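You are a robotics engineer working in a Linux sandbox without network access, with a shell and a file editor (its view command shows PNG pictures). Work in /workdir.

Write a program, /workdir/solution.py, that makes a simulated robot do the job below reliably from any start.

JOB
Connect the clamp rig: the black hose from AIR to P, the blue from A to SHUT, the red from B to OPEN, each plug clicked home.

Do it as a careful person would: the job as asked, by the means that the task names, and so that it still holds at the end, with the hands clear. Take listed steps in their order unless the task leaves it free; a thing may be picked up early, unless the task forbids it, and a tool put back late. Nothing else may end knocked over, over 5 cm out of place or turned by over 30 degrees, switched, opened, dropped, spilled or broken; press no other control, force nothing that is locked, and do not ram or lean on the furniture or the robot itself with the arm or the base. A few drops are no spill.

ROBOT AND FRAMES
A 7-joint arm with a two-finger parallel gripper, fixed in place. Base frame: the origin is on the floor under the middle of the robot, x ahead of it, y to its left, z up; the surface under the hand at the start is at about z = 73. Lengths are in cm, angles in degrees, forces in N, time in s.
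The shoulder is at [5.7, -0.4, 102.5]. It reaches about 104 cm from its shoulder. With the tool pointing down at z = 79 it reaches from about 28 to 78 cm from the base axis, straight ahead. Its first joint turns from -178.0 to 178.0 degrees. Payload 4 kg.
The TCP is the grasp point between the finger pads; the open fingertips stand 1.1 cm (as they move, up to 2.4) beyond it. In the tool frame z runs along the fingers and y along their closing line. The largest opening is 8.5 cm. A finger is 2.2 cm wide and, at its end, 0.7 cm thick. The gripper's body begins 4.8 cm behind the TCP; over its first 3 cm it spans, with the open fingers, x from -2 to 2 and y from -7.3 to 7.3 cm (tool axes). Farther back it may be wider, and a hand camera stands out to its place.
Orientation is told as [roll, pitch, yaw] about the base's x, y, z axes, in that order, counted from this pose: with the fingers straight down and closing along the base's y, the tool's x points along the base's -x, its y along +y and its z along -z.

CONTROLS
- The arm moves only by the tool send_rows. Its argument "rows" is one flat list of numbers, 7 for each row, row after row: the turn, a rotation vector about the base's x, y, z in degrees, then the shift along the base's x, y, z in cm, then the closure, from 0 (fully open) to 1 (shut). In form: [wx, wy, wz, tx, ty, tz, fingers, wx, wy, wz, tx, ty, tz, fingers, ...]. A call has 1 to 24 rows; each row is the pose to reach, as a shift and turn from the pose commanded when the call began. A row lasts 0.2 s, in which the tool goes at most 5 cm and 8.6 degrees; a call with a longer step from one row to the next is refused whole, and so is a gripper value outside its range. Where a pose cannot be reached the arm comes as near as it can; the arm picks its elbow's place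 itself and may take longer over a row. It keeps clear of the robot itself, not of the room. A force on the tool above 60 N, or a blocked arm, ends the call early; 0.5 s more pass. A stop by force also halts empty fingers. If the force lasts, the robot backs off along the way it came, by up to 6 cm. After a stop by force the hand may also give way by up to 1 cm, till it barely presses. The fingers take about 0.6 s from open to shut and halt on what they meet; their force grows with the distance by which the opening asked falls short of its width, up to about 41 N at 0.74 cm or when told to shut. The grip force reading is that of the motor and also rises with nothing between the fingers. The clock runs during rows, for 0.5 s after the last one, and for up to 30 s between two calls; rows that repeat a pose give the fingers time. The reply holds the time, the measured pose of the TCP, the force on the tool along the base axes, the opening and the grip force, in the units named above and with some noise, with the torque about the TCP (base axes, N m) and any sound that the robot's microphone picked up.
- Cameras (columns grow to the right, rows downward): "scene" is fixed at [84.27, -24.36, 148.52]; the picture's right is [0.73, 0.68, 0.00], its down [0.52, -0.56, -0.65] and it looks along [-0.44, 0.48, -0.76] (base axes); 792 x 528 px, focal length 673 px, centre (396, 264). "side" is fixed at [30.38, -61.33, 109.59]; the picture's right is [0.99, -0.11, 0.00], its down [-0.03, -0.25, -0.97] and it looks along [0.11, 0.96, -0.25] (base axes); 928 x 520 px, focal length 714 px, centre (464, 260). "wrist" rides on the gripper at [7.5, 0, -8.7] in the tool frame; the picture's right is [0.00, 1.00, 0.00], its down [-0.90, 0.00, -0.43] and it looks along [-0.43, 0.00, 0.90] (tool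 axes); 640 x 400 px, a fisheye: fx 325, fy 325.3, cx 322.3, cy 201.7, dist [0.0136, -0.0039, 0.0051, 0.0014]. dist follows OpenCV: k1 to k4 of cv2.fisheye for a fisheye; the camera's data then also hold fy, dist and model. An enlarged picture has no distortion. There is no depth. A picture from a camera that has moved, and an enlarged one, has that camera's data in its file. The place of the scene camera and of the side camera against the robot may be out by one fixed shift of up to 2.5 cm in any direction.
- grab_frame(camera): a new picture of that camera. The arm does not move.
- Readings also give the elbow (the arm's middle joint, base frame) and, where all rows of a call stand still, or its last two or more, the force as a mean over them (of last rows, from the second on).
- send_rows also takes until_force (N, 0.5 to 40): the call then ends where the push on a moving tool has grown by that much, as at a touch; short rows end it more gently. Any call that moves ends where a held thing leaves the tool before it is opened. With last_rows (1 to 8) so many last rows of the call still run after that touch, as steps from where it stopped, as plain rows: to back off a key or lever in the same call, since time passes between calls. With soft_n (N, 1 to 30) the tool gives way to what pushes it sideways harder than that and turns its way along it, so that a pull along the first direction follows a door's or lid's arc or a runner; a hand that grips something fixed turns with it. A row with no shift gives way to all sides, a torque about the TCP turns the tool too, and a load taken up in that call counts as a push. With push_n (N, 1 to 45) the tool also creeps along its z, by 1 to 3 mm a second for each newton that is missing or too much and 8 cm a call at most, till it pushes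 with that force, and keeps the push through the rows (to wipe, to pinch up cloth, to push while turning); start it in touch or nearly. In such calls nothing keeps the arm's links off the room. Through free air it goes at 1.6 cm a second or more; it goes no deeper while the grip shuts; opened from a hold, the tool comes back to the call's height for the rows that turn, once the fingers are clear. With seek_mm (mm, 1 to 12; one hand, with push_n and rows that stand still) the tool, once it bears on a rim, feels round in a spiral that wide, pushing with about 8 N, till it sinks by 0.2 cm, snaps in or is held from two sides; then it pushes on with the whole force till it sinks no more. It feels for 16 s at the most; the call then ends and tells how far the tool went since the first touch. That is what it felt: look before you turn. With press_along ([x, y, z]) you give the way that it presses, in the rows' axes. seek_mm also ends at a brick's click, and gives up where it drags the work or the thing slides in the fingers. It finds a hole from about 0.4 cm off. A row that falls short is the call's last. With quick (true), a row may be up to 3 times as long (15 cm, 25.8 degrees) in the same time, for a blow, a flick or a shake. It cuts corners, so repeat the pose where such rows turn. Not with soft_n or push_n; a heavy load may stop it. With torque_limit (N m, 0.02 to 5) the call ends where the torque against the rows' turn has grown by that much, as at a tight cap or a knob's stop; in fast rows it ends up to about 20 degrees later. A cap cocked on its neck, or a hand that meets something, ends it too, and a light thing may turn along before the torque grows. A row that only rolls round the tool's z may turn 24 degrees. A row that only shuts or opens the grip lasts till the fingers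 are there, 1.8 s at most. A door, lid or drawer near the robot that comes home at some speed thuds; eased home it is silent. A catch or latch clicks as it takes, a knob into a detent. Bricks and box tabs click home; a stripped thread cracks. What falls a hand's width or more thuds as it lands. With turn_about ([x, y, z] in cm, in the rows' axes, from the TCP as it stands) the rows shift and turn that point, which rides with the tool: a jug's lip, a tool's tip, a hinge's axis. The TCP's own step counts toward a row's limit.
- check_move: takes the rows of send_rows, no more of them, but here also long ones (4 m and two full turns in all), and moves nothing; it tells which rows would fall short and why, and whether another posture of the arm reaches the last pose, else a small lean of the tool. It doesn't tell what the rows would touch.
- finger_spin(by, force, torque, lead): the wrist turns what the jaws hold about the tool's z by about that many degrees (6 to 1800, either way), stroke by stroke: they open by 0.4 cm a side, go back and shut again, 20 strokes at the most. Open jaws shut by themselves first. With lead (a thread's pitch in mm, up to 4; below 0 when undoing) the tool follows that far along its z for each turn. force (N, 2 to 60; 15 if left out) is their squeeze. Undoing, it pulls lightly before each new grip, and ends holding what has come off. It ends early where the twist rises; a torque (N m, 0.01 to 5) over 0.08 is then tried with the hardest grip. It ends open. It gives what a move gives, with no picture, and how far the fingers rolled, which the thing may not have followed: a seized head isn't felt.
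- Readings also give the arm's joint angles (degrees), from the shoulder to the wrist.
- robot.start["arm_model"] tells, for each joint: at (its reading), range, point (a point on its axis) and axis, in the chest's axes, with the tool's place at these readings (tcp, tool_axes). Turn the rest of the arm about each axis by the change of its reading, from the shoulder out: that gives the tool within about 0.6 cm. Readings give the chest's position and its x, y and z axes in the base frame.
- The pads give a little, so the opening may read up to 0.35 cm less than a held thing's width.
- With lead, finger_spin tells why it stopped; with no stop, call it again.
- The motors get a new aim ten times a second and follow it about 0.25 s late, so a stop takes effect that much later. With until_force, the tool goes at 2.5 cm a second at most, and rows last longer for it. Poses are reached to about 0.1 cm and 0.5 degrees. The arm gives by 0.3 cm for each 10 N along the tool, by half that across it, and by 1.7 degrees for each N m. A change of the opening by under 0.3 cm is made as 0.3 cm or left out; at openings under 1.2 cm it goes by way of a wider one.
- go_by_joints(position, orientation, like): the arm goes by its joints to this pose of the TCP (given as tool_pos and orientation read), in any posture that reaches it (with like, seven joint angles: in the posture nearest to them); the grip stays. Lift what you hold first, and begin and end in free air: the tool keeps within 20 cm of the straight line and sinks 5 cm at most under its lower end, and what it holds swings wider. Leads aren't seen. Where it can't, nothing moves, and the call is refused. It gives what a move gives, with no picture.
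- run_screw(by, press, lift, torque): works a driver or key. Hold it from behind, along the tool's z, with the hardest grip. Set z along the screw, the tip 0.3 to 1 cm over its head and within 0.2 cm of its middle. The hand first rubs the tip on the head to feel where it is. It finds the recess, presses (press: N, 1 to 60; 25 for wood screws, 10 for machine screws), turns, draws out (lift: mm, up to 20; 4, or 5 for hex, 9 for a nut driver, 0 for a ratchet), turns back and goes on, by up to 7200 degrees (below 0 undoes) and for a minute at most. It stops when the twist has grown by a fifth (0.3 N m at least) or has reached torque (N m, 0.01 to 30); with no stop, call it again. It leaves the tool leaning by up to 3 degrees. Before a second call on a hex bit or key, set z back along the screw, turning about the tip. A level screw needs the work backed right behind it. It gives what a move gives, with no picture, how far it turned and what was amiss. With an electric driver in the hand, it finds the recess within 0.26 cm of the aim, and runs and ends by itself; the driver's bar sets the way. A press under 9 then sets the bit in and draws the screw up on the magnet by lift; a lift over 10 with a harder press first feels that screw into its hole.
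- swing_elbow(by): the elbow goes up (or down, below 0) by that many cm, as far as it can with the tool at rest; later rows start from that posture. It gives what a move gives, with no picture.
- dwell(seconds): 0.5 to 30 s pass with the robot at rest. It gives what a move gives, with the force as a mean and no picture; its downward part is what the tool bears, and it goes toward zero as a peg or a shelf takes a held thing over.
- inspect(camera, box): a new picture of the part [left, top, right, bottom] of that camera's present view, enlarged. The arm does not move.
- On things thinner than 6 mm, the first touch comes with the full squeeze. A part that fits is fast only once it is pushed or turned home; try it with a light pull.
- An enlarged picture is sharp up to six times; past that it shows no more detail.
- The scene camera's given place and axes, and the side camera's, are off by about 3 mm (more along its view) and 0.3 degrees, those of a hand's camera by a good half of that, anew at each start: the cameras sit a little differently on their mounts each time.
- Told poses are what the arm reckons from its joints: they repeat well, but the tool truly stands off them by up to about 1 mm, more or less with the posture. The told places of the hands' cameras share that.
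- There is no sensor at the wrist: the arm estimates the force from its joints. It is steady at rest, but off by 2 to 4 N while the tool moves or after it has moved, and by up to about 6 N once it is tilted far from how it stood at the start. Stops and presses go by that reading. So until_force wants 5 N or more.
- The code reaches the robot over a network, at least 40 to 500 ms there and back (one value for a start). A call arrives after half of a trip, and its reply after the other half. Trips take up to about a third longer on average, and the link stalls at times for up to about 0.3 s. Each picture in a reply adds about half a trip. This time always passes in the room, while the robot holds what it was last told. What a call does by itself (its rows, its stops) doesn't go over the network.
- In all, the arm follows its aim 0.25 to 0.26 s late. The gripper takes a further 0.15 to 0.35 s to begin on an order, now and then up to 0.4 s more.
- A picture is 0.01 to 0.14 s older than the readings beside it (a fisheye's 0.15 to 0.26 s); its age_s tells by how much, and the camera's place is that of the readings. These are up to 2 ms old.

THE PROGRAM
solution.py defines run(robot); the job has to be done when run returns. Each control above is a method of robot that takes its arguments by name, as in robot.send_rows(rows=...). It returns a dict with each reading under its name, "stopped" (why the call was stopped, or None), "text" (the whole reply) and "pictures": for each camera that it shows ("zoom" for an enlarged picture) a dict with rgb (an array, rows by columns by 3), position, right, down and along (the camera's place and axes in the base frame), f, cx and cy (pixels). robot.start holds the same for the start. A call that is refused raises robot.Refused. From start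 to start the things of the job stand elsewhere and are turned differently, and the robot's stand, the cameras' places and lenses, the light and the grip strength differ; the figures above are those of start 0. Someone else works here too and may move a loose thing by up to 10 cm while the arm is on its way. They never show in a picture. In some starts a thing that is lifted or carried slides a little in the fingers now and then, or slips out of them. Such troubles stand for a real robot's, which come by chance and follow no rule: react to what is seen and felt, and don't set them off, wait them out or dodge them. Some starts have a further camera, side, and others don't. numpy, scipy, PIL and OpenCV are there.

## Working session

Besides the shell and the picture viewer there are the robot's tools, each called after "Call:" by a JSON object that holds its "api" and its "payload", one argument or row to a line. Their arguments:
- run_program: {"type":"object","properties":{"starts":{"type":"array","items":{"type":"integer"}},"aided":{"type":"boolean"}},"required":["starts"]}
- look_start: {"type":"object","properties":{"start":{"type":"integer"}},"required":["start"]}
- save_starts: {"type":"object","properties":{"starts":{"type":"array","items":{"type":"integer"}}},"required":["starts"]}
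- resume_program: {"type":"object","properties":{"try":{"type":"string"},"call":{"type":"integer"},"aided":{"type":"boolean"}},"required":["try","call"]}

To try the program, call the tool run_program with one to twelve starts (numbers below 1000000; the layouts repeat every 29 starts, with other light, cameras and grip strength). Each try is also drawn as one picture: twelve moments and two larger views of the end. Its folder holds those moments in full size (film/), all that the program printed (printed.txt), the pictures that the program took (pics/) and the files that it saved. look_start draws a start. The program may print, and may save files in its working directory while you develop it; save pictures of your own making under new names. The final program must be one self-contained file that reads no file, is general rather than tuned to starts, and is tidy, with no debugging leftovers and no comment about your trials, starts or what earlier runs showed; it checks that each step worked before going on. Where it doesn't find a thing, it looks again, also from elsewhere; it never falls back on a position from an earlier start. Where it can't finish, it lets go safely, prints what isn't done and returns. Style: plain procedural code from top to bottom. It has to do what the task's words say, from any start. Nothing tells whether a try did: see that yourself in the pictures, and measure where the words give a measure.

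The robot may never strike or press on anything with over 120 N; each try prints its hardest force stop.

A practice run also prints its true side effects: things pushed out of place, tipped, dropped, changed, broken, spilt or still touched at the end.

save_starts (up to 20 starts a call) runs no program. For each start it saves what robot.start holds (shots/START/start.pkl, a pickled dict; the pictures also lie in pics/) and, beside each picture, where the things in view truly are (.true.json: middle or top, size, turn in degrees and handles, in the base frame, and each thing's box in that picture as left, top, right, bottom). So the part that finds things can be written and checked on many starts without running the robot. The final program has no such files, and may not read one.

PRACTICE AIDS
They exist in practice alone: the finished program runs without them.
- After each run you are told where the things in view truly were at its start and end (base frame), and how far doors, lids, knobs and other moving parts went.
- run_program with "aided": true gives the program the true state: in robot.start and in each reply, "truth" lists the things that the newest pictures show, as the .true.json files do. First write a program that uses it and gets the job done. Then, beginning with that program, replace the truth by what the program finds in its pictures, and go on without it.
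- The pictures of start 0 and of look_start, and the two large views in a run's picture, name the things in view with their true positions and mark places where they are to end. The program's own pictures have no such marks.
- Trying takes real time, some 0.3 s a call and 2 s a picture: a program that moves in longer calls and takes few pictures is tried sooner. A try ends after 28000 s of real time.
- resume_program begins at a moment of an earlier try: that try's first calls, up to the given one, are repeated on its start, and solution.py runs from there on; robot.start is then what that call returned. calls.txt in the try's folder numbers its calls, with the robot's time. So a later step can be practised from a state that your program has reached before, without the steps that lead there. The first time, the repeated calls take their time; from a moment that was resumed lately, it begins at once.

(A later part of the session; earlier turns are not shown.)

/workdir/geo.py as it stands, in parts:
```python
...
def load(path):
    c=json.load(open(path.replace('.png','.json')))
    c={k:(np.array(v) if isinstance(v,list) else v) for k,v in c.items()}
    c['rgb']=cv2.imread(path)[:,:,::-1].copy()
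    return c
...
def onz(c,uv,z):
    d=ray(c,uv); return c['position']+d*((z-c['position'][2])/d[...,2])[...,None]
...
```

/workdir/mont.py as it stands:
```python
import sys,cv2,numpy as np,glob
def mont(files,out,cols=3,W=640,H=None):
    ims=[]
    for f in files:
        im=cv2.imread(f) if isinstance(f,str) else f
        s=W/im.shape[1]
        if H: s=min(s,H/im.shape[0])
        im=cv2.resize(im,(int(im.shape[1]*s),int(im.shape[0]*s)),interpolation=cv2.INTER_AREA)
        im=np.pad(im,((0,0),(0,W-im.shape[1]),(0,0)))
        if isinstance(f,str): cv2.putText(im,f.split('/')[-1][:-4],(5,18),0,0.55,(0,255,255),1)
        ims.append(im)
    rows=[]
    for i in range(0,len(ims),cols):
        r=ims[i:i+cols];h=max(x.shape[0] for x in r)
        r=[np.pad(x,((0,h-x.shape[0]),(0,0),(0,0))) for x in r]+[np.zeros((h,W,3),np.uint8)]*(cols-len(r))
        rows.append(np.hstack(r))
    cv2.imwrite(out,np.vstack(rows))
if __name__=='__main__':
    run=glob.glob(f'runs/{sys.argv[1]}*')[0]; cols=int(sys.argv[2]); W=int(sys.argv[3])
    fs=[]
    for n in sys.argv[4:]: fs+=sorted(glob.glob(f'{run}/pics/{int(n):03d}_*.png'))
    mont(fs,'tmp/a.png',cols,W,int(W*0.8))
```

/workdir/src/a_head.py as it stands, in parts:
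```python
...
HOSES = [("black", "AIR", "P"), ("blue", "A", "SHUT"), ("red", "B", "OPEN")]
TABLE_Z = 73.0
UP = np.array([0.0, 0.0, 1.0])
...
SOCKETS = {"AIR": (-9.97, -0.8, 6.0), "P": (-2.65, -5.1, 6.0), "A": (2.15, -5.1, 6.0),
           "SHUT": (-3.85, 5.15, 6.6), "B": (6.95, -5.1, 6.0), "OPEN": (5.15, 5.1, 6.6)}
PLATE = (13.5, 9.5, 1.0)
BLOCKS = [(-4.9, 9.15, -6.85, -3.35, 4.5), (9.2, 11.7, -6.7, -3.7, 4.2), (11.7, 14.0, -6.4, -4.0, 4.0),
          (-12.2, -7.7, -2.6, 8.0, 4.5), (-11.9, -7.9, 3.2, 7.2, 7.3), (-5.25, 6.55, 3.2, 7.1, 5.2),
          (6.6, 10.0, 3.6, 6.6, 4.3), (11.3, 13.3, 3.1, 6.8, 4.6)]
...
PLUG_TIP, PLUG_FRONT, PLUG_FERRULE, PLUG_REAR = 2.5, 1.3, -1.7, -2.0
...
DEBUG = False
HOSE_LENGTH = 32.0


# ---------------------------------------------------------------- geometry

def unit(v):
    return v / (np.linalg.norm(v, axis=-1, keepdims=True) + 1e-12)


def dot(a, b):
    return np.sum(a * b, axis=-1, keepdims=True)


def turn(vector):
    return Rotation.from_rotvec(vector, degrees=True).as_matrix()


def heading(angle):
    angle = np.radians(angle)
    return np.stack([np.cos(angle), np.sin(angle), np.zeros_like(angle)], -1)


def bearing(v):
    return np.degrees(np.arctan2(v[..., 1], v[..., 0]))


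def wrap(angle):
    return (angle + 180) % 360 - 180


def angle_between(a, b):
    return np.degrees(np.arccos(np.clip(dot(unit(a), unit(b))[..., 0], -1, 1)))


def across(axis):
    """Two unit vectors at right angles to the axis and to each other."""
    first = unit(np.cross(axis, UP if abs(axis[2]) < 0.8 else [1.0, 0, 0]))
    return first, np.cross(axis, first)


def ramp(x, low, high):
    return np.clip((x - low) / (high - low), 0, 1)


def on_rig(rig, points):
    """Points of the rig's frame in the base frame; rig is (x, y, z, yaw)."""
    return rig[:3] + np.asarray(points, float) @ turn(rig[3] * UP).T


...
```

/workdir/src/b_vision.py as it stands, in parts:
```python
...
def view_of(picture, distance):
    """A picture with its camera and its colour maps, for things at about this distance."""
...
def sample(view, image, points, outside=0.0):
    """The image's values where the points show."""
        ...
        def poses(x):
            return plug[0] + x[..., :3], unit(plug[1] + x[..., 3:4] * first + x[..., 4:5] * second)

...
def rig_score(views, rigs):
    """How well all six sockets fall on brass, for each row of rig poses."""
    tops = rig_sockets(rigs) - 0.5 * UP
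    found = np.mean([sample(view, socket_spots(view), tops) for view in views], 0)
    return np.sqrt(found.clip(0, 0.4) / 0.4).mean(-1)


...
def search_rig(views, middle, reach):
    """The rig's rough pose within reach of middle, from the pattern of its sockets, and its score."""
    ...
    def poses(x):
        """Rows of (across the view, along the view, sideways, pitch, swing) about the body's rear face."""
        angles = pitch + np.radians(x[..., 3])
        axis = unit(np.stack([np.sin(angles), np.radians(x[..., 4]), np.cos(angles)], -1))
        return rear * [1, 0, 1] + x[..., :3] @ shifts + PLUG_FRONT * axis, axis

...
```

View /workdir/tmp/a.png

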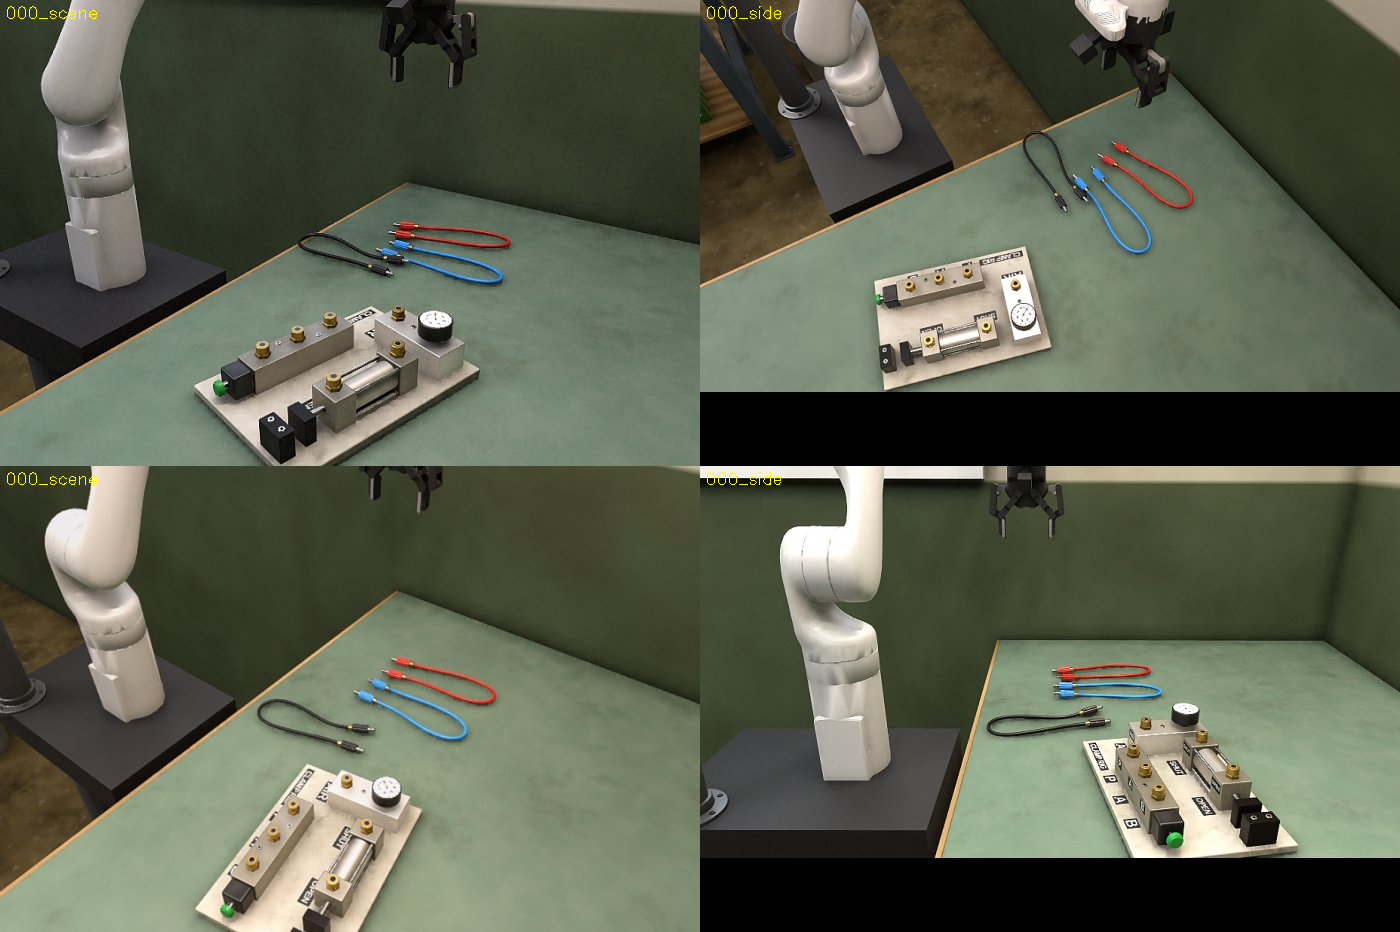

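```bash
cd /workdir; sed -i 's/return np.sqrt(found.clip(0, 0.4) \/ 0.4).mean(-1)/return np.sqrt(found.clip(0, 1)).mean(-1)/' src/b_vision.py; cat > t9.py <<'EOF'
from dev import *
import dev
L={}
for s in range(40):
    st=pickle.load(open(f'shots/{s}/start.pkl','rb')); T=[t for f in sorted(glob.glob(f'shots/{s}/pics/*.true.json')) for t in json.load(open(f))['things']]
    tr=[t for t in T if 'rig' in t['name']]
    p=st['pictures']['scene']; e=np.array(p['position']); a=np.array(p['along']); mid=e+a*(TABLE_Z-e[2])/a[2]
    t=time.time(); v=view_of(p,np.linalg.norm(mid-e)); rig,m=search_rig([v],mid,45)
    err=((rig[:3]-[*tr[0]['centre'][:2],73]).round(1),round(wrap(rig[3]-tr[0]['yaw']),1)) if tr else None
    if tr: rig=np.array([*tr[0]['centre'][:2],73,tr[0]['yaw']])
    pl={}
    for t in T:
        if 'plug' in t['name'] and not any(np.allclose(t['centre'],q[0]+0.25*q[1],atol=.2) for q in pl.get(t['name'][:-5],[])):
            ax=heading(t['yaw']+90.)*np.sin(np.radians(t['tilt']))-UP*np.cos(np.radians(t['tilt'])); pl.setdefault(t['name'][:-5],[]).append((np.array(t['centre'])-0.25*ax,ax))
    L[s]=(rig,pl)
    print(s,rig.round(0),err,round(m,2),'|',' '.join(f"{k}:"+','.join(f"({q[0][0]:.0f},{q[0][1]:.0f},{bearing(q[1]):.0f})" for q in v) for k,v in pl.items()) if s<29 else '')
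pickle.dump(L,open('tmp/layouts.pkl','wb'))
EOF
python3 t9.py | sed 's/array//g; s/np.float64//g'
```

```text
0 [  51.   -2.   73. -106.] (([-0.5,  0.4, -0.2]), (0.3)) 0.74 | black:(50,23,7),(49,19,-5) blue:(41,26,-168),(40,30,-178) red:(39,34,-148),(38,38,-160)
1 [ 63.  18.  73. -68.] (([0.2, 0. , 0.2]), (1.3)) 0.8 | black:(44,41,82),(48,39,70) blue:(35,36,-121),(32,39,-133) red:(30,42,-114),(27,44,-126)
2 [  5. -43.  74. 165.] None 0.81 | black:(34,-32,-82),(30,-32,-93) blue:(36,-31,103),(40,-31,93) red:(43,-29,123),(47,-27,111)
3 [ 46.  -2.  73. -61.] (([-0.3,  0.4,  1.2]), (0.6)) 0.78 | black:(40,24,12),(40,19,0) blue:(36,26,-166),(35,30,-178) red:(35,33,-170),(35,37,178)
4 [ 44.   2.  75. 280.] None 0.81 | black:(41,34,7),(41,30,-5) blue:(36,36,-168),(35,40,-176) red:(30,43,-162),(29,47,-174)
5 [ 63.  18.  73. -65.] (([-45.3,  10.8,   0. ]), (-160.2)) 0.23 | black:(42,35,62),(45,33,49) blue:(35,36,-121),(32,39,-133) red:(29,40,-112),(25,43,-124)
6 [ 61.  25.  73. -61.] (([1. , 0.3, 1.8]), (0.5)) 0.79 | black:(41,39,69),(45,37,55) blue:(35,36,-118),(32,39,-130) red:(30,43,-145),(28,47,-155)
7 [ 45.  -7.  73. 253.] None 0.79 | black:(46,22,2),(45,18,-10) blue:(36,26,-170),(35,30,-179) red:(36,34,-174),(37,38,174)
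8 [ 43.  -9.  73. -88.] (([-0.3,  0.9,  0.6]), (0.9)) 0.8 | black:(41,21,14),(41,16,1) blue:(36,26,-166),(35,30,-178) red:(33,34,-178),(34,38,170)
9 [ 48.  -5.  73. -82.] (([0.2, 0.3, 0.8]), (0.5)) 0.79 | black:(45,18,7),(45,14,-6) blue:(41,21,-166),(40,25,-177) red:(35,28,-176),(36,33,171)
10 [  59.  -12.   73. -117.] (([-0.4, -0.1,  0.3]), (0.8)) 0.8 | black:(51,15,8),(50,10,-4) blue:(46,16,-168),(45,20,-176) red:(45,23,-161),(44,27,-174)
11 [ 35.  35.  73. 268.] None 0.35 | black:(43,26,-4),(41,23,-19) blue:(36,31,-172),(35,35,-179) red:(31,39,-160),(30,43,-172)
12 [ 49.  -5.  73. -95.] (([ 0.7, -0.9,  1.6]), (0.4)) 0.75 | black:(50,21,17),(50,16,5) blue:(41,26,-166),(40,30,-178) red:(39,34,-176),(39,38,173)
13 [ 55.  -2.  74. 292.] None 0.81 | black:(57,28,16),(57,24,4) blue:(46,31,-166),(46,35,-178) red:(45,39,-136),(43,43,-148)
14 [ 48.  -1.  73. -70.] (([-0. , -0. ,  2.1]), (0.3)) 0.78 | black:(43,25,-11),(41,21,-27) blue:(36,31,-171),(35,35,-179) red:(34,38,-173),(35,42,175)
15 [ 50. -10.  73. -66.] (([-0.3,  0. ,  0.5]), (0.5)) 0.77 | black:(41,17,40),(43,13,27) blue:(41,21,-166),(40,25,-178) red:(41,29,-152),(40,33,-165)
16 [ 48.  -4.  73. 268.] None 0.8 | black:(51,20,15),(51,15,5) blue:(41,21,-165),(40,25,-175) red:(40,28,-160),(40,32,-172)
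17 [ 44.  -3.  73. -63.] (([ 0.3, -0.7,  1. ]), (0.4)) 0.77 | black:(47,20,17),(45,17,-29) blue:(37,23,-172),(35,30,-175) red:(37,34,167),(38,38,159)
18 [ 51.   5.  73. -75.] (([-0.2, -0.5,  1.4]), (0.8)) 0.8 | black:(47,33,17),(47,29,5) blue:(41,36,-166),(40,40,-178) red:(42,43,-164),(41,47,-176)
19 [ 56.  20.  73. -51.] (([-0. , -1.4,  1.1]), (0.6)) 0.76 | black:(32,36,61),(36,33,48) blue:(28,36,-123),(25,39,-135) red:(22,43,-159),(20,47,-156)
20 [ 50.  -6.  73. -85.] (([-0.4, -0.1,  1.3]), (0.8)) 0.8 | black:(44,22,3),(43,17,-9) blue:(41,26,-166),(41,30,-178) red:(37,34,-161),(36,38,-173)
21 [ 17.  30.  73. 136.] None 0.42 | black:(39,36,55),(42,33,42) blue:(35,36,-121),(32,39,-133) red:(31,42,-107),(27,44,-119)
22 [  47.    5.   73. -101.] (([-10.2,  26.1,  -0.8]), (-82.1)) 0.28 | black:(51,29,-26),(50,25,0) blue:(42,25,-150),(40,35,180) red:(42,38,-173),(42,42,177)
23 [22. 27. 73. 86.] None 0.32 | black:(46,13,25),(47,8,12) blue:(46,16,-157),(46,20,-166) red:(40,24,171),(41,28,164)
24 [ 53.   0.  74. 282.] None 0.8 | black:(56,34,8),(56,30,-3) blue:(45,36,-171),(45,40,180) red:(46,44,158),(48,48,159)
25 [ 57. -10.  74. 278.] None 0.76 | black:(52,20,34),(53,16,23) blue:(46,21,-165),(45,25,-178) red:(41,28,-168),(41,32,180)
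26 [ 45. -10.  75. 261.] None 0.76 | black:(42,25,15),(43,21,7) blue:(36,26,-165),(35,30,-176) red:(35,34,-172),(36,38,178)
27 [ 57.  -7.  73. -97.] (([-0.6, -1. ,  1.4]), (0.5)) 0.79 | black:(57,18,11),(57,14,-1) blue:(46,21,-166),(45,25,-176) red:(46,28,-165),(46,32,-177)
28 [ -0. -44.  74. 190.] None 0.79 | black:(24,-34,-64),(19,-35,-77) blue:(31,-31,104),(35,-31,92) red:(39,-31,115),(43,-30,102)
29 [  51.   -2.   73. -106.] (([-0.1,  0.1,  0.4]), (0.4)) 0.77 | 
30 [ 63.  18.  74. 293.] None 0.81 | 
31 [ 43. -12.  73.   0.] None 0.26 | 
32 [ 46.  -1.  74. 300.] None 0.79 | 
33 [ 44.   2.  73. -80.] (([ 0.3, -0.5,  0.3]), (0.4)) 0.81 | 
34 [ 63.  18.  74. 295.] None 0.78 | 
35 [ 61.  25.  73. -61.] (([0. , 0.4, 1.2]), (0.1)) 0.8 | 
36 [  45.   -7.   73. -108.] (([ 0.2, -1. ,  1.5]), (0.7)) 0.76 | 
37 [ 43.  -9.  73. -88.] (([-0.4, -0.1,  1.2]), (0.8)) 0.8 | 
38 [ 48.  -5.  73. -82.] (([ 0.1, -0.7,  1.4]), (0.3)) 0.8 | 
39 [ 59. -11.  73. 244.] None 0.79 | 
```

```bash
cd /workdir; python3 -c "
from mont import mont
mont([f'shots/{s}/pics/000_scene.png' for s in (5,11,21,22,23,31)],'tmp/a.png',3,600)"
```

```text
(no output)
```

View /workdir/tmp/a.png

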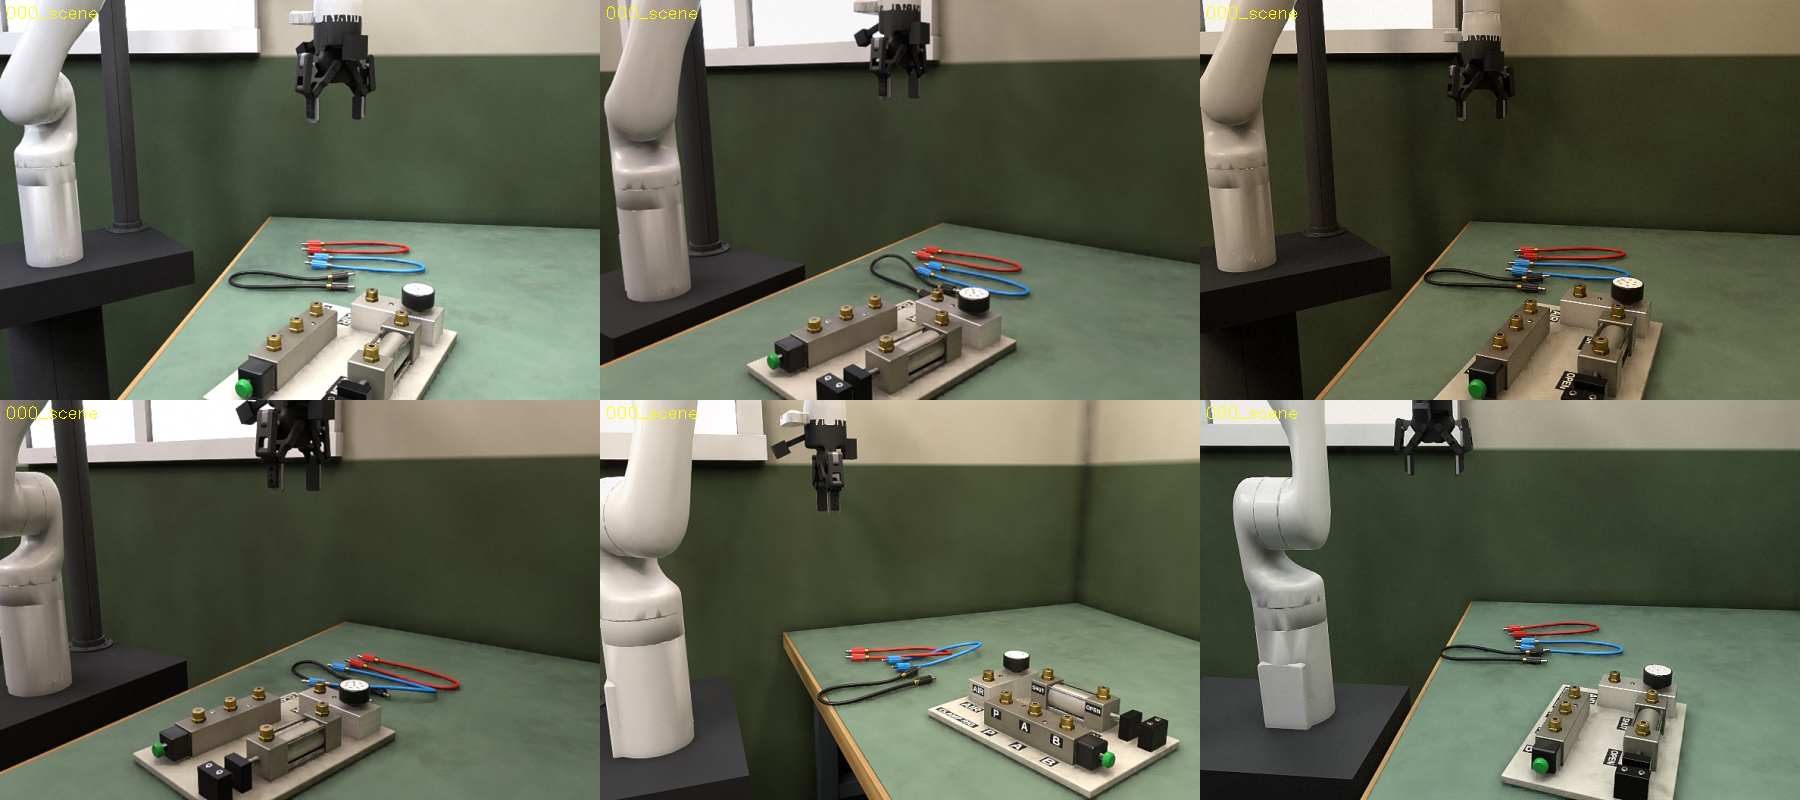

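```bash
cd /workdir; python3 - <<'EOF'
s=open('t9.py').read()
s=s.replace("v=view_of(p,np.linalg.norm(mid-e)); rig,m=search_rig([v],mid,45)","v=view_of(p,np.linalg.norm(np.array([*st['tool_pos'][:2],73])-e)*0.85); rig,m=search_rig([v],(0,0),80)")
s=s.replace("    print(s,rig","    if m<0.74 or s in (5,11,21,22,23,31): print(s,rig")
open('t9.py','w').write(s)
EOF
python3 t9.py | sed 's/array//g; s/np.float64//g' | cut -c1-90
python3 - <<'EOF'
import geo,numpy as np
c=geo.load('shots/0/pics/000_scene.png')
for z in (70,72,74): print('pole',z,geo.onz(c,(178,135),z).round(1),'robot',geo.onz(c,(122,222),z).round(1))
print('corner',geo.onz(c,(467,105),73).round(1),geo.onz(c,(790,268),73).round(1),geo.onz(c,(0,440),73).round(1))
k=792/600
for s,corner,other in ((5,(268,217),(600,232)),(11,(342,223),(600,268)),(21,(270,222),(600,238)),(22,(345,222),(600,280)),(23,(184,232),(478,203)),(31,(272,201),(600,211))):
    c=geo.load(f'shots/{s}/pics/000_scene.png'); print(s,geo.onz(c,np.array(corner)*k,73).round(),geo.onz(c,np.array(other)*k,73).round())
k=792/700
for s,corner,other in ((2,(407,183),(700,245)),(28,(397,125),(700,237))):
    c=geo.load(f'shots/{s}/pics/000_scene.png'); print(s,geo.onz(c,np.array(corner)*k,73).round(),geo.onz(c,np.array(other)*k,73).round())
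EOF
```

```text
0 [  51.   -2.   73. -106.] (([-0.5,  0.4, -0.2]), (0.1)) 0.67 | black:(50,23,7),(49,19,-5
5 [ 63.  18.  73. -65.] (([-0.5,  0.2,  0.4]), (0.2)) 0.78 | black:(42,35,62),(45,33,49) b
10 [  59.  -12.   73. -117.] (([-0.5, -0.1,  0.4]), (0.6)) 0.71 | black:(51,15,8),(50,10,-
11 [ 48.   4.  74. 261.] None 0.81 | black:(43,26,-4),(41,23,-19) blue:(36,31,-172),(35,35
12 [ 49.  -5.  73. -95.] (([ 0.5, -0.8,  1.3]), (0.1)) 0.69 | black:(50,21,17),(50,16,5) b
14 [ 48.  -1.  73. -70.] (([-0.2,  0.1,  1.9]), (0.2)) 0.73 | black:(43,25,-11),(41,21,-27
15 [ 50. -10.  73. -66.] (([-0.4,  0.1,  0.4]), (0.3)) 0.7 | black:(41,17,40),(43,13,27) b
17 [ 44.  -3.  73. -63.] (([ 0.2, -0.6,  0.9]), (0.2)) 0.72 | black:(47,20,17),(45,17,-29)
21 [ 61.  22.  74. 301.] None 0.73 | black:(39,36,55),(42,33,42) blue:(35,36,-121),(32,39,
22 [  47.    5.   73. -101.] (([0.3, 0.2, 1.1]), (0.6)) 0.76 | black:(51,29,-26),(50,25,0)
23 [ 55. -14.  74. 287.] None 0.81 | black:(46,13,25),(47,8,12) blue:(46,16,-157),(46,20,-
29 [  51.   -2.   73. -106.] (([-0.3,  0.3,  0.1]), (0.3)) 0.68 | 
31 [  4. -42.  73. 165.] None 0.79 | 
36 [  45.   -7.   73. -108.] (([ 0.2, -0.9,  1.6]), (0.6)) 0.7 | 
pole 70 [-11.9  20.5  70. ] robot [-0.   1.3 70. ]
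pole 72 [-9.4 19.4 72. ] robot [ 2.1  0.6 72. ]
pole 74 [-7.  18.3 74. ] robot [ 4.3 -0.  74. ]
corner [23.7 60.3 73. ] [83.4 61.8 73. ] [ 24.3 -30.   73. ]
5 [-3. 50. 73.] [ 51. 102.  73.]
11 [19. 66. 73.] [74. 65. 73.]
21 [-3. 50. 73.] [ 49. 101.  73.]
22 [22. 69. 73.] [79. 60. 73.]
23 [30. 56. 73.] [116.  58.  73.]
31 [ 72. -14.  73.] [ 72. -93.  73.]
2 [ 73. -13.  73.] [ 74. -71.  73.]
28 [ 66. -13.  73.] [ 67. -77.  73.]
```

```bash
cd /workdir; python3 - <<'EOF'
s=open('src/a_head.py').read()
s=s.replace('''HOSE_LENGTH = 32.0
''','''HOSE_LENGTH = 32.0

# The arm, and the hand as boxes (x, |y|, z ranges in the tool's frame); the fingers' y counts from their pads.
SHOULDER = np.array([6.0, 0.0, 102.5])
UPPER_ARM, FOREARM, WRIST_TO_TCP = 42.07, 31.4, 30.95
FINGER_BOXES = [(-1.1, 1.1, 0, 0.8, 1.5, 2.43), (-1.1, 1.1, 0, 1.3, -1.4, 1.5),
                (-1.4, 1.4, 0, 3.0, -3.4, -1.4), (-2.0, 2.0, 0, 4.2, -5.0, -3.4)]
BODY_BOXES = [(-2.0, 2.0, 0, 6.6, -10.4, -5.0), (-3.75, 3.75, 0, 3.75, -31.0, -10.4),
              (-5.4, -3.1, 0, 1.7, -12.3, -8.3), (3.75, 9.8, 0, 2.2, -12.4, -8.5),
              (3.3, 7.7, 0, 4.3, -16.5, -14.2)]
PAD_CORNER = np.array([-1.1, 0.0, 2.43])
GAP = 2.7
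HIGH_Z, CARRY_Z = TABLE_Z + 28, TABLE_Z + 38
''')
open('src/a_head.py','w').write(s)
EOF
cat > src/c_plan.py <<'EOF'
# ---------------------------------------------------------------- planning

def twist(axes):
    """The yaw that the tool would have if it were tilted to point straight down."""
    x, z = axes[..., 0], axes[..., 2]
    upright = x - (z - UP) * x[..., 2:] / (z[..., 2:] - 1)
    return bearing(-upright)


def upright_tool(yaw):
    forward = -heading(yaw)
    return np.stack([forward, np.cross(-UP, forward), -UP + 0 * forward], -1)


def within_reach(position, nearest, farthest):
    """The position, drawn in or out to this range of distances from the arm's first axis."""
    out = (position - SHOULDER) * [1, 1, 0]
    radius = np.linalg.norm(out, axis=-1, keepdims=True)
    return position + unit(out) * (radius.clip(nearest, farthest) - radius)


def blend(pose, other, part):
    """The poses that lie this part of the way from one to the other."""
    change = Rotation.from_matrix(other[1] @ np.swapaxes(pose[1], -1, -2)).as_rotvec(degrees=True)
    return pose[0] + part * (other[0] - pose[0]), turn(part * change) @ pose[1]


def holding(plug, side, hold):
    """The tool's pose when it has the plug as in hold and leans off the plug's axis towards side."""
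    def frame(axis, towards):
        towards = unit(towards - dot(towards, axis) * axis)
        return np.stack(np.broadcast_arrays(axis, towards, np.cross(axis, towards)), -1)

    axes = frame(plug[1], side) @ np.swapaxes(frame(hold[1], np.cross([0, 1.0, 0], hold[1])), -1, -2)
    return plug[0] - (axes @ hold[0][..., None])[..., 0], axes


def pad_hold(pitch, depth):
    """A plug in the tool's frame, at this pitch to the fingers and so deep inside the pads' corner."""
    sin, cos = np.sin(np.radians(pitch)), np.cos(np.radians(pitch))
    axis, side = np.array([sin, 0, cos]), np.array([cos, 0, -sin])
    return PAD_CORNER + depth * side + (depth * sin / cos - min(0.6, depth / sin / cos / 2)) * axis, axis


def seated_plug(rig, socket):
    return on_rig(rig, SOCKETS[socket]) + PLUG_FRONT * UP, -UP


def way_in(pose, side):
    """The poses by which the empty hand comes down to this one: high and upright, near, there."""
    near = pose[0] + 6.5 * unit(side + UP), pose[1]
    high = within_reach((near[0] + 4 * side) * [1, 1, 0] + HIGH_Z * UP, 30, 58)
    return [(high, upright_tool(twist(pose[1]))), near, pose]


def along(poses):
    """The poses with others in between."""
    return [blend(a, b, part) for a, b in zip(poses, poses[1:]) for part in (0, 0.35, 0.7)] + poses[-1:]


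def reach_cost(pose):
    """0 where the arm takes the pose with ease, and 20 or more where it cannot."""
    line = pose[0] - WRIST_TO_TCP * pose[1][..., 2] - SHOULDER
    span = np.linalg.norm(line, axis=-1, keepdims=True)
    line = unit(line)
    foot = (UPPER_ARM ** 2 - FOREARM ** 2 + span ** 2) / (2 * span)
    radius = np.sqrt(np.maximum(UPPER_ARM ** 2 - foot ** 2, 0))
    rise = unit(UP - dot(UP, line) * line)
    bend = 180
    for swivel in (-40, -20, 0, 20, 40):
        out = np.cos(np.radians(swivel)) * rise + np.sin(np.radians(swivel)) * np.cross(line, rise)
        forearm = (span - foot) * line - radius * out
        bend = np.minimum(bend, angle_between(forearm, pose[1][..., 2]) + 0.15 * abs(swivel))
    span = span[..., 0]
    return (ramp(span, 67, 72) + 20 * ramp(span, 72, 73) + 2 * ramp(span, 33, 26) + 20 * ramp(span, 26, 25)
            + 1.5 * ramp(bend, 105, 116) + 20 * ramp(bend, 116, 122))


def arch(plug, other):
    """Points on the hose between two plugs."""
    t = np.linspace(0, 1, 40)[:, None]
    a, b = plug[0] + PLUG_REAR * plug[1], other[0] + PLUG_REAR * other[1]
    spread = 2.5 * unit((b - a) * [1, 1, 0])
    for pull in np.arange(4, 30):
        c, d = a - pull * plug[1] - spread, b - pull * other[1] + spread
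        points = (1 - t) ** 3 * a + 3 * t * (1 - t) ** 2 * c + 3 * t ** 2 * (1 - t) * d + t ** 3 * b
        if np.linalg.norm(np.diff(points, axis=0), axis=1).sum() > HOSE_LENGTH:
            break
    return points


def balls(points, radius):
    return np.column_stack([points, np.full(len(points), radius)])


def plug_balls(plug):
    return balls(plug[0] + np.array([-1.6, -0.8, 0, 0.8])[:, None] * plug[1], 0.72)


def block_tops():
    """Points on the tops of the rig's blocks, in its frame."""
    return np.array([(x, y, top) for x0, x1, y0, y1, top in BLOCKS
                     for x in np.linspace(x0, x1, int(x1 - x0) + 2) for y in np.linspace(y0, y1, int(y1 - y0) + 2)])


def obstacles(rig, seated, socket=None):
    """Balls (x, y, z, radius) for what is hard, less the given socket, and for the hoses that are in place."""
    hard = [balls(on_rig(rig, block_tops()), 0.0)]
    hard += [balls(on_rig(rig, [top]) - 0.7 * UP, 0.9) for name, top in SOCKETS.items() if name != socket]
    hard += [plug_balls(seated_plug(rig, name)) for name in seated if name != socket]
    soft = [np.zeros((1, 4))]
    soft += [balls(arch(seated_plug(rig, a), seated_plug(rig, b)), 0.3) for _, a, b in HOSES if {a, b} <= seated]
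    return np.vstack(hard), np.vstack(soft)


def hand_boxes(width):
    fingers = np.array(FINGER_BOXES) + np.array([0, 0, 1, 1, 0, 0]) * width / 2
    return np.vstack([fingers, BODY_BOXES]).reshape(-1, 3, 2).astype(np.float32)


def clearance(pose, width, things):
    """The least distance from the hand to the balls."""
    points = ((things[:, :3] - pose[0][..., None, :]) @ pose[1]).astype(np.float32)
    points[..., 1] = abs(points[..., 1])
    least = np.inf
    for box in hand_boxes(width):
        outside = np.maximum(np.maximum(box[:, 0] - points, points - box[:, 1]), 0)
        least = np.minimum(least, np.einsum("...i,...i", outside, outside))
    return np.min(np.sqrt(least) - things[:, 3], -1)


def floor_under(rig, points):
    """The height of the table, or of the rig's plate, under the points."""
    local = (points - rig[:3]) @ turn(rig[3] * UP)
    return rig[2] + PLATE[2] * np.all(abs(local[..., :2]) < np.array(PLATE[:2]) + 0.3, -1)


def path_cost(rig, poses, width, hard, soft):
    """How hard the poses are to reach, and how near they bring the hand to things."""
    corners = np.array([(x, sign * y, z) for xs, ys, zs in hand_boxes(width)
                        for x in xs for y in ys for z in zs for sign in (-1, 1)])
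    worst = 0
    for pose in poses:
        points = pose[0][..., None, :] + corners @ np.swapaxes(pose[1], -1, -2)
        height = points[..., 2] - floor_under(rig, points)
        tips, rest = height[..., :32].min(-1), height[..., 32:].min(-1)
        gap = np.minimum(clearance(pose, width, hard), rest - 0.4)
        worst = np.maximum(worst, np.stack([
            reach_cost(pose), 20 * ramp(tips, 0.05, -0.3), 2.5 * ramp(gap, 1.3, 0.3) + 20 * ramp(gap, 0.3, -0.2),
            4 * ramp(clearance(pose, width, soft), 1.0, -0.3)]))
    return worst.sum(0)


def insertion_cost(rig, seated, socket, hold, leans, heights):
    """The cost of pushing a plug, held so, into the socket with the hand leaning towards these bearings."""
    hard, soft = obstacles(rig, seated, socket)
    for _, a, b in HOSES:
        if socket in (a, b) and len({a, b} & seated - {socket}):
            ends = seated_plug(rig, a), seated_plug(rig, b)
            soft = np.vstack([soft, balls(arch(*ends), 0.0)])
    side = heading(leans)
    pose = holding(seated_plug(rig, socket), side, hold)
    above = [(pose[0] + height * UP, pose[1]) for height in heights]
    return path_cost(rig, along(way_in(pose, side))[1:] + above, GAP, hard, soft)


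def landing_cost(rig, seated, socket, leans, bends):
    """The cost of where the hose's free end comes down while its first plug goes in."""
    spots = on_rig(rig, SOCKETS[socket]) + 6.7 * heading(leans + bends) - 2 * heading(leans)
    things = np.vstack(obstacles(rig, seated))[:, :2]
    gap = np.linalg.norm(spots[..., None, :2] - things, axis=-1).min(-1)
    return 3 * ramp(gap, 2.8, 0.8)


def footprint_cost(views, pose):
    """How much hose the pictures show where the fingertips would come down."""
    spots = np.array([(x, sign * (GAP / 2 + y), 2.3) for x in (-1.0, -0.5) for y in (-0.1, 0.4, 0.8) for sign in (-1, 1)])
    points = pose[0][..., None, :] + spots @ np.swapaxes(pose[1], -1, -2)
    seen = [sample(view, view["red"] + view["blue"] + ramp(view["black"], 0.5, 0.9), points) for view in views]
    return 10 * np.min(seen, 0).mean(-1)


def grasp_options(rig, seated, socket, partner, plugs, views):
    """Ways to take one of the free plugs and push it into the socket, the best first."""
    leans = np.arange(0, 360, 10.0)
    tethered = partner in seated
    chord = bearing(on_rig(rig, SOCKETS[partner]) - on_rig(rig, SOCKETS[socket]))
    holds = [(pad_hold(pitch, depth), abs(pitch - 40) / 20 + 2 * (0.8 - depth))
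             for pitch in (33, 39, 45, 51, 57, 63) for depth in (0.5, 0.8)]
    heights = [3, 8] if tethered or not seated else [8, 18, CARRY_Z - TABLE_Z - 8]
    pushes = [insertion_cost(rig, seated, socket, hold, leans, heights) for hold, _ in holds]
    options = []
    for plug in plugs:
        others = [seated_plug(rig, partner)] if tethered else [other for other in plugs if other is not plug]
        hard, soft = obstacles(rig, seated)
        hard = np.vstack([hard] + [plug_balls(other) for other in others])
        if tethered:
            soft = np.vstack([soft, balls(arch(plug, others[0]), 0.0)])
        level, tilted = across(plug[1])
        rolls = np.radians(leans)[:, None]
        sides = np.cos(rolls) * level + np.sin(rolls) * tilted
        sides = sides[sides[:, 2] > -0.5]
        plan = np.zeros((len(sides), len(leans)))
        for other in others:
            apart = other[0] - plug[0]
            bends = np.degrees(np.arctan2(np.cross(sides, plug[1]) @ apart, sides @ apart))[:, None]
            plan += (abs(wrap(leans + bends - chord)) / 70) ** 2
            if not tethered:
                plan += landing_cost(rig, seated, socket, leans, bends)
        for (hold, liking), push in zip(holds, pushes):
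            pose = holding(plug, sides, hold)
            take = path_cost(rig, along(way_in(pose, sides)), GAP, hard, soft) + liking
            if plug[1][2] > -0.5:
                take += footprint_cost(views, pose) + 2 * (1 - sides[:, 2])
            costs = take[:, None] + push + plan
            for k in np.argsort(costs, axis=None)[:12]:
                i, j = np.unravel_index(k, costs.shape)
                options.append({"cost": costs[i, j], "plug": plug, "side": sides[i], "hold": hold, "lean": leans[j]})
    return sorted(options, key=lambda option: option["cost"])


EOF
cat > t10.py <<'EOF'
from dev import *
import dev
L=pickle.load(open('tmp/layouts.pkl','rb'))
dev.footprint_cost=lambda v,p:0
def show(o,rig,plugs):
    h=o['hold']; return f"{o['cost']:.1f} p{[i for i,q in enumerate(plugs) if q is o['plug']][0]} a{np.degrees(np.arctan2(h[1][0],h[1][2])):.0f} L{wrap(o['lean']-rig[3]):.0f}"
t=time.time()
for s in range(29):
    rig,pl=L[s]; rig[2]=73; seated=set(); out=[]
    for col,a,b in HOSES:
        ps=pl[col]; o=grasp_options(rig,seated,a,b,ps,[])[0]; txt=show(o,rig,ps)+f" r{angle_between(o['side'],UP):.0f}"; seated.add(a)
        other=[q for q in ps if q is not o['plug']][0]; ap=other[0]-o['plug'][0]
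        bend=np.degrees(np.arctan2(np.cross(o['side'],o['plug'][1])@ap,o['side']@ap))
        U=heading(o['lean']+bend); spot=on_rig(rig,SOCKETS[a])+6.0*U-2*heading(o['lean']); spot[2]=floor_under(rig,spot)+2.45
        q=[(spot,unit(-UP-0.24*U))]; o2=grasp_options(rig,seated,b,a,q,[])[0]; seated.add(b)
        out.append(txt+' > '+show(o2,rig,q)+f" g{wrap(bearing(o2['side'])-rig[3]):.0f}")
    print(s,' | '.join(out))
print(time.time()-t)
EOF
python3 t10.py
```

```text
0 3.9 p1 a45 L-104 r0 > 14.6 p0 a39 L-4 g26 | 2.8 p1 a45 L26 r0 > 14.6 p0 a39 L16 g26 | 3.6 p1 a51 L16 r0 > 16.5 p0 a57 L-14 g6
1 2.0 p1 a39 L-102 r0 > 15.0 p0 a33 L-132 g-171 | 4.7 p1 a51 L-52 r0 > 16.4 p0 a39 L-12 g-61 | 4.2 p1 a57 L-52 r0 > 3.3 p0 a45 L-12 g-61
2 4.8 p1 a39 L-175 r0 > 0.1 p0 a39 L-135 g-166 | 2.6 p1 a39 L25 r0 > 14.6 p0 a39 L15 g25 | 3.3 p1 a51 L25 r0 > 16.0 p0 a33 L35 g64
3 5.7 p1 a63 L-179 r0 > 2.2 p0 a33 L51 g10 | 3.8 p1 a39 L-49 r0 > 6.9 p0 a39 L21 g-58 | 3.4 p1 a39 L-59 r0 > 2.8 p0 a39 L1 g-19
4 2.5 p0 a45 L-0 r8 > 1.1 p0 a39 L-20 g-161 | 4.6 p1 a45 L20 r2 > 14.6 p0 a39 L30 g29 | 4.0 p1 a45 L-40 r0 > 1.9 p0 a39 L-0 g-39
5 3.8 p1 a57 L-175 r0 > 0.1 p0 a39 L-125 g-166 | 4.9 p1 a51 L-55 r0 > 18.7 p0 a39 L-15 g-64 | 3.8 p1 a51 L-55 r0 > 4.2 p0 a45 L-15 g-64
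6 2.9 p1 a45 L-99 r0 > 13.5 p0 a33 L-129 g-168 | 5.0 p1 a57 L-59 r3 > 17.7 p0 a33 L-9 g-9 | 4.5 p1 a51 L-59 r0 > 4.7 p0 a39 L-9 g-19
7 4.3 p1 a63 L177 r0 > 0.3 p0 a45 L-143 g-173 | 2.9 p1 a39 L27 r0 > 14.6 p0 a39 L17 g27 | 2.9 p1 a39 L17 r0 > 18.7 p0 a57 L-13 g7
8 5.9 p1 a63 L178 r0 > 1.7 p0 a33 L58 g8 | 4.0 p1 a39 L18 r0 > 14.6 p0 a39 L28 g27 | 3.2 p1 a39 L-52 r0 > 2.1 p0 a39 L28 g-22
9 5.0 p1 a63 L-178 r0 > 2.2 p0 a39 L-38 g-178 | 4.1 p1 a39 L-48 r0 > 5.1 p0 a39 L12 g-57 | 3.3 p1 a39 L-58 r0 > 2.0 p0 a39 L12 g-8
10 4.1 p1 a63 L-103 r2 > 14.6 p0 a39 L-3 g27 | 3.8 p1 a45 L17 r2 > 14.6 p0 a39 L17 g17 | 3.7 p1 a51 L17 r0 > 19.8 p0 a57 L-13 g8
11 3.5 p1 a33 L-101 r0 > 9.9 p0 a33 L-131 g-171 | 2.6 p1 a39 L29 r0 > 14.8 p0 a45 L19 g29 | 2.8 p1 a39 L19 r0 > 15.7 p0 a33 L49 g68
12 4.0 p1 a63 L-175 r0 > 1.0 p0 a45 L-145 g-165 | 3.5 p1 a39 L15 r0 > 14.6 p0 a39 L35 g34 | 4.0 p1 a39 L-35 r0 > 2.1 p0 a39 L-5 g-44
13 2.9 p0 a45 L-2 r8 > 0.1 p0 a39 L28 g-32 | 5.4 p1 a57 L-52 r0 > 15.4 p0 a39 L8 g-61 | 5.3 p1 a63 L-52 r0 > 3.0 p0 a45 L-12 g-61
14 3.4 p0 a39 L0 r8 > 0.6 p0 a45 L50 g-20 | 4.3 p1 a39 L-50 r0 > 9.5 p0 a39 L20 g-59 | 3.8 p1 a39 L-60 r0 > 2.6 p0 a39 L10 g-10
15 17.7 p1 a63 L176 r10 > 2.4 p0 a33 L56 g15 | 4.3 p1 a39 L-54 r0 > 15.3 p0 a39 L16 g-63 | 3.7 p1 a51 L-54 r0 > 3.6 p0 a45 L-14 g-63
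16 4.5 p1 a63 L-178 r2 > 1.6 p0 a39 L-138 g-168 | 3.8 p1 a39 L22 r2 > 14.6 p0 a39 L12 g22 | 3.5 p1 a45 L-38 r0 > 2.2 p0 a39 L-8 g-47
17 5.9 p0 a63 L3 r2 > 0.3 p0 a39 L53 g-17 | 2.7 p1 a39 L-57 r1 > 12.7 p0 a33 L83 g13 | 3.4 p1 a39 L-57 r0 > 2.1 p0 a39 L13 g-17
18 3.5 p1 a45 L-175 r0 > 1.7 p0 a45 L-145 g-166 | 5.2 p1 a51 L-45 r0 > 2.4 p0 a39 L15 g-54 | 4.8 p1 a63 L-55 r0 > 2.1 p0 a39 L5 g-15
19 5.0 p1 a63 L-179 r0 > 0.6 p0 a39 L-69 g-160 | 4.2 p1 a45 L-49 r0 > 10.1 p0 a39 L-9 g-58 | 3.5 p1 a45 L-59 r0 > 3.9 p0 a45 L-9 g-68
20 4.7 p1 a63 L-175 r0 > 1.9 p0 a45 L-35 g-166 | 4.7 p1 a45 L-45 r0 > 2.3 p0 a39 L15 g-54 | 3.3 p1 a45 L-55 r0 > 2.1 p0 a39 L5 g-15
21 4.2 p1 a63 L179 r0 > 0.1 p0 a39 L-121 g-172 | 4.7 p1 a51 L-51 r0 > 15.1 p0 a39 L-11 g-61 | 4.4 p1 a57 L-51 r0 > 4.3 p0 a57 L-21 g-61
22 2.3 p0 a39 L1 r1 > 0.1 p0 a39 L-129 g162 | 1.0 p1 a45 L31 r0 > 14.8 p0 a45 L11 g21 | 3.9 p1 a63 L21 r0 > 20.3 p0 a33 L41 g70
23 5.9 p1 a63 L-177 r0 > 2.0 p0 a39 L-77 g-177 | 4.9 p1 a57 L-57 r6 > 18.1 p0 a33 L13 g-66 | 3.2 p1 a39 L-57 r0 > 5.8 p0 a45 L-37 g-66
24 3.1 p0 a39 L-2 r7 > 0.1 p0 a39 L48 g-12 | 6.2 p1 a63 L-52 r0 > 9.9 p0 a39 L18 g-61 | 5.0 p1 a63 L-62 r0 > 2.6 p0 a39 L-2 g-12
25 4.2 p1 a57 L-178 r0 > 1.0 p0 a39 L-58 g-169 | 4.4 p1 a45 L-48 r0 > 6.6 p0 a39 L12 g-57 | 3.5 p1 a45 L-58 r0 > 4.7 p0 a33 L2 g-18
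26 5.9 p1 a63 L179 r2 > 2.0 p0 a39 L-21 g-161 | 3.2 p1 a39 L19 r2 > 14.6 p0 a39 L29 g28 | 3.9 p1 a39 L-41 r2 > 1.7 p0 a39 L-1 g-40
27 3.6 p1 a51 L177 r2 > 0.1 p0 a39 L-133 g-173 | 4.7 p1 a51 L7 r2 > 15.4 p0 a33 L17 g17 | 4.4 p1 a57 L-53 r2 > 2.2 p0 a39 L-3 g-23
28 25.0 p1 a45 L-180 r0 > 1.8 p0 a39 L-50 g-180 | 4.3 p1 a39 L-50 r0 > 8.1 p0 a39 L20 g-60 | 3.4 p1 a45 L-60 r0 > 2.7 p0 a39 L0 g-11
132.5817003250122
```

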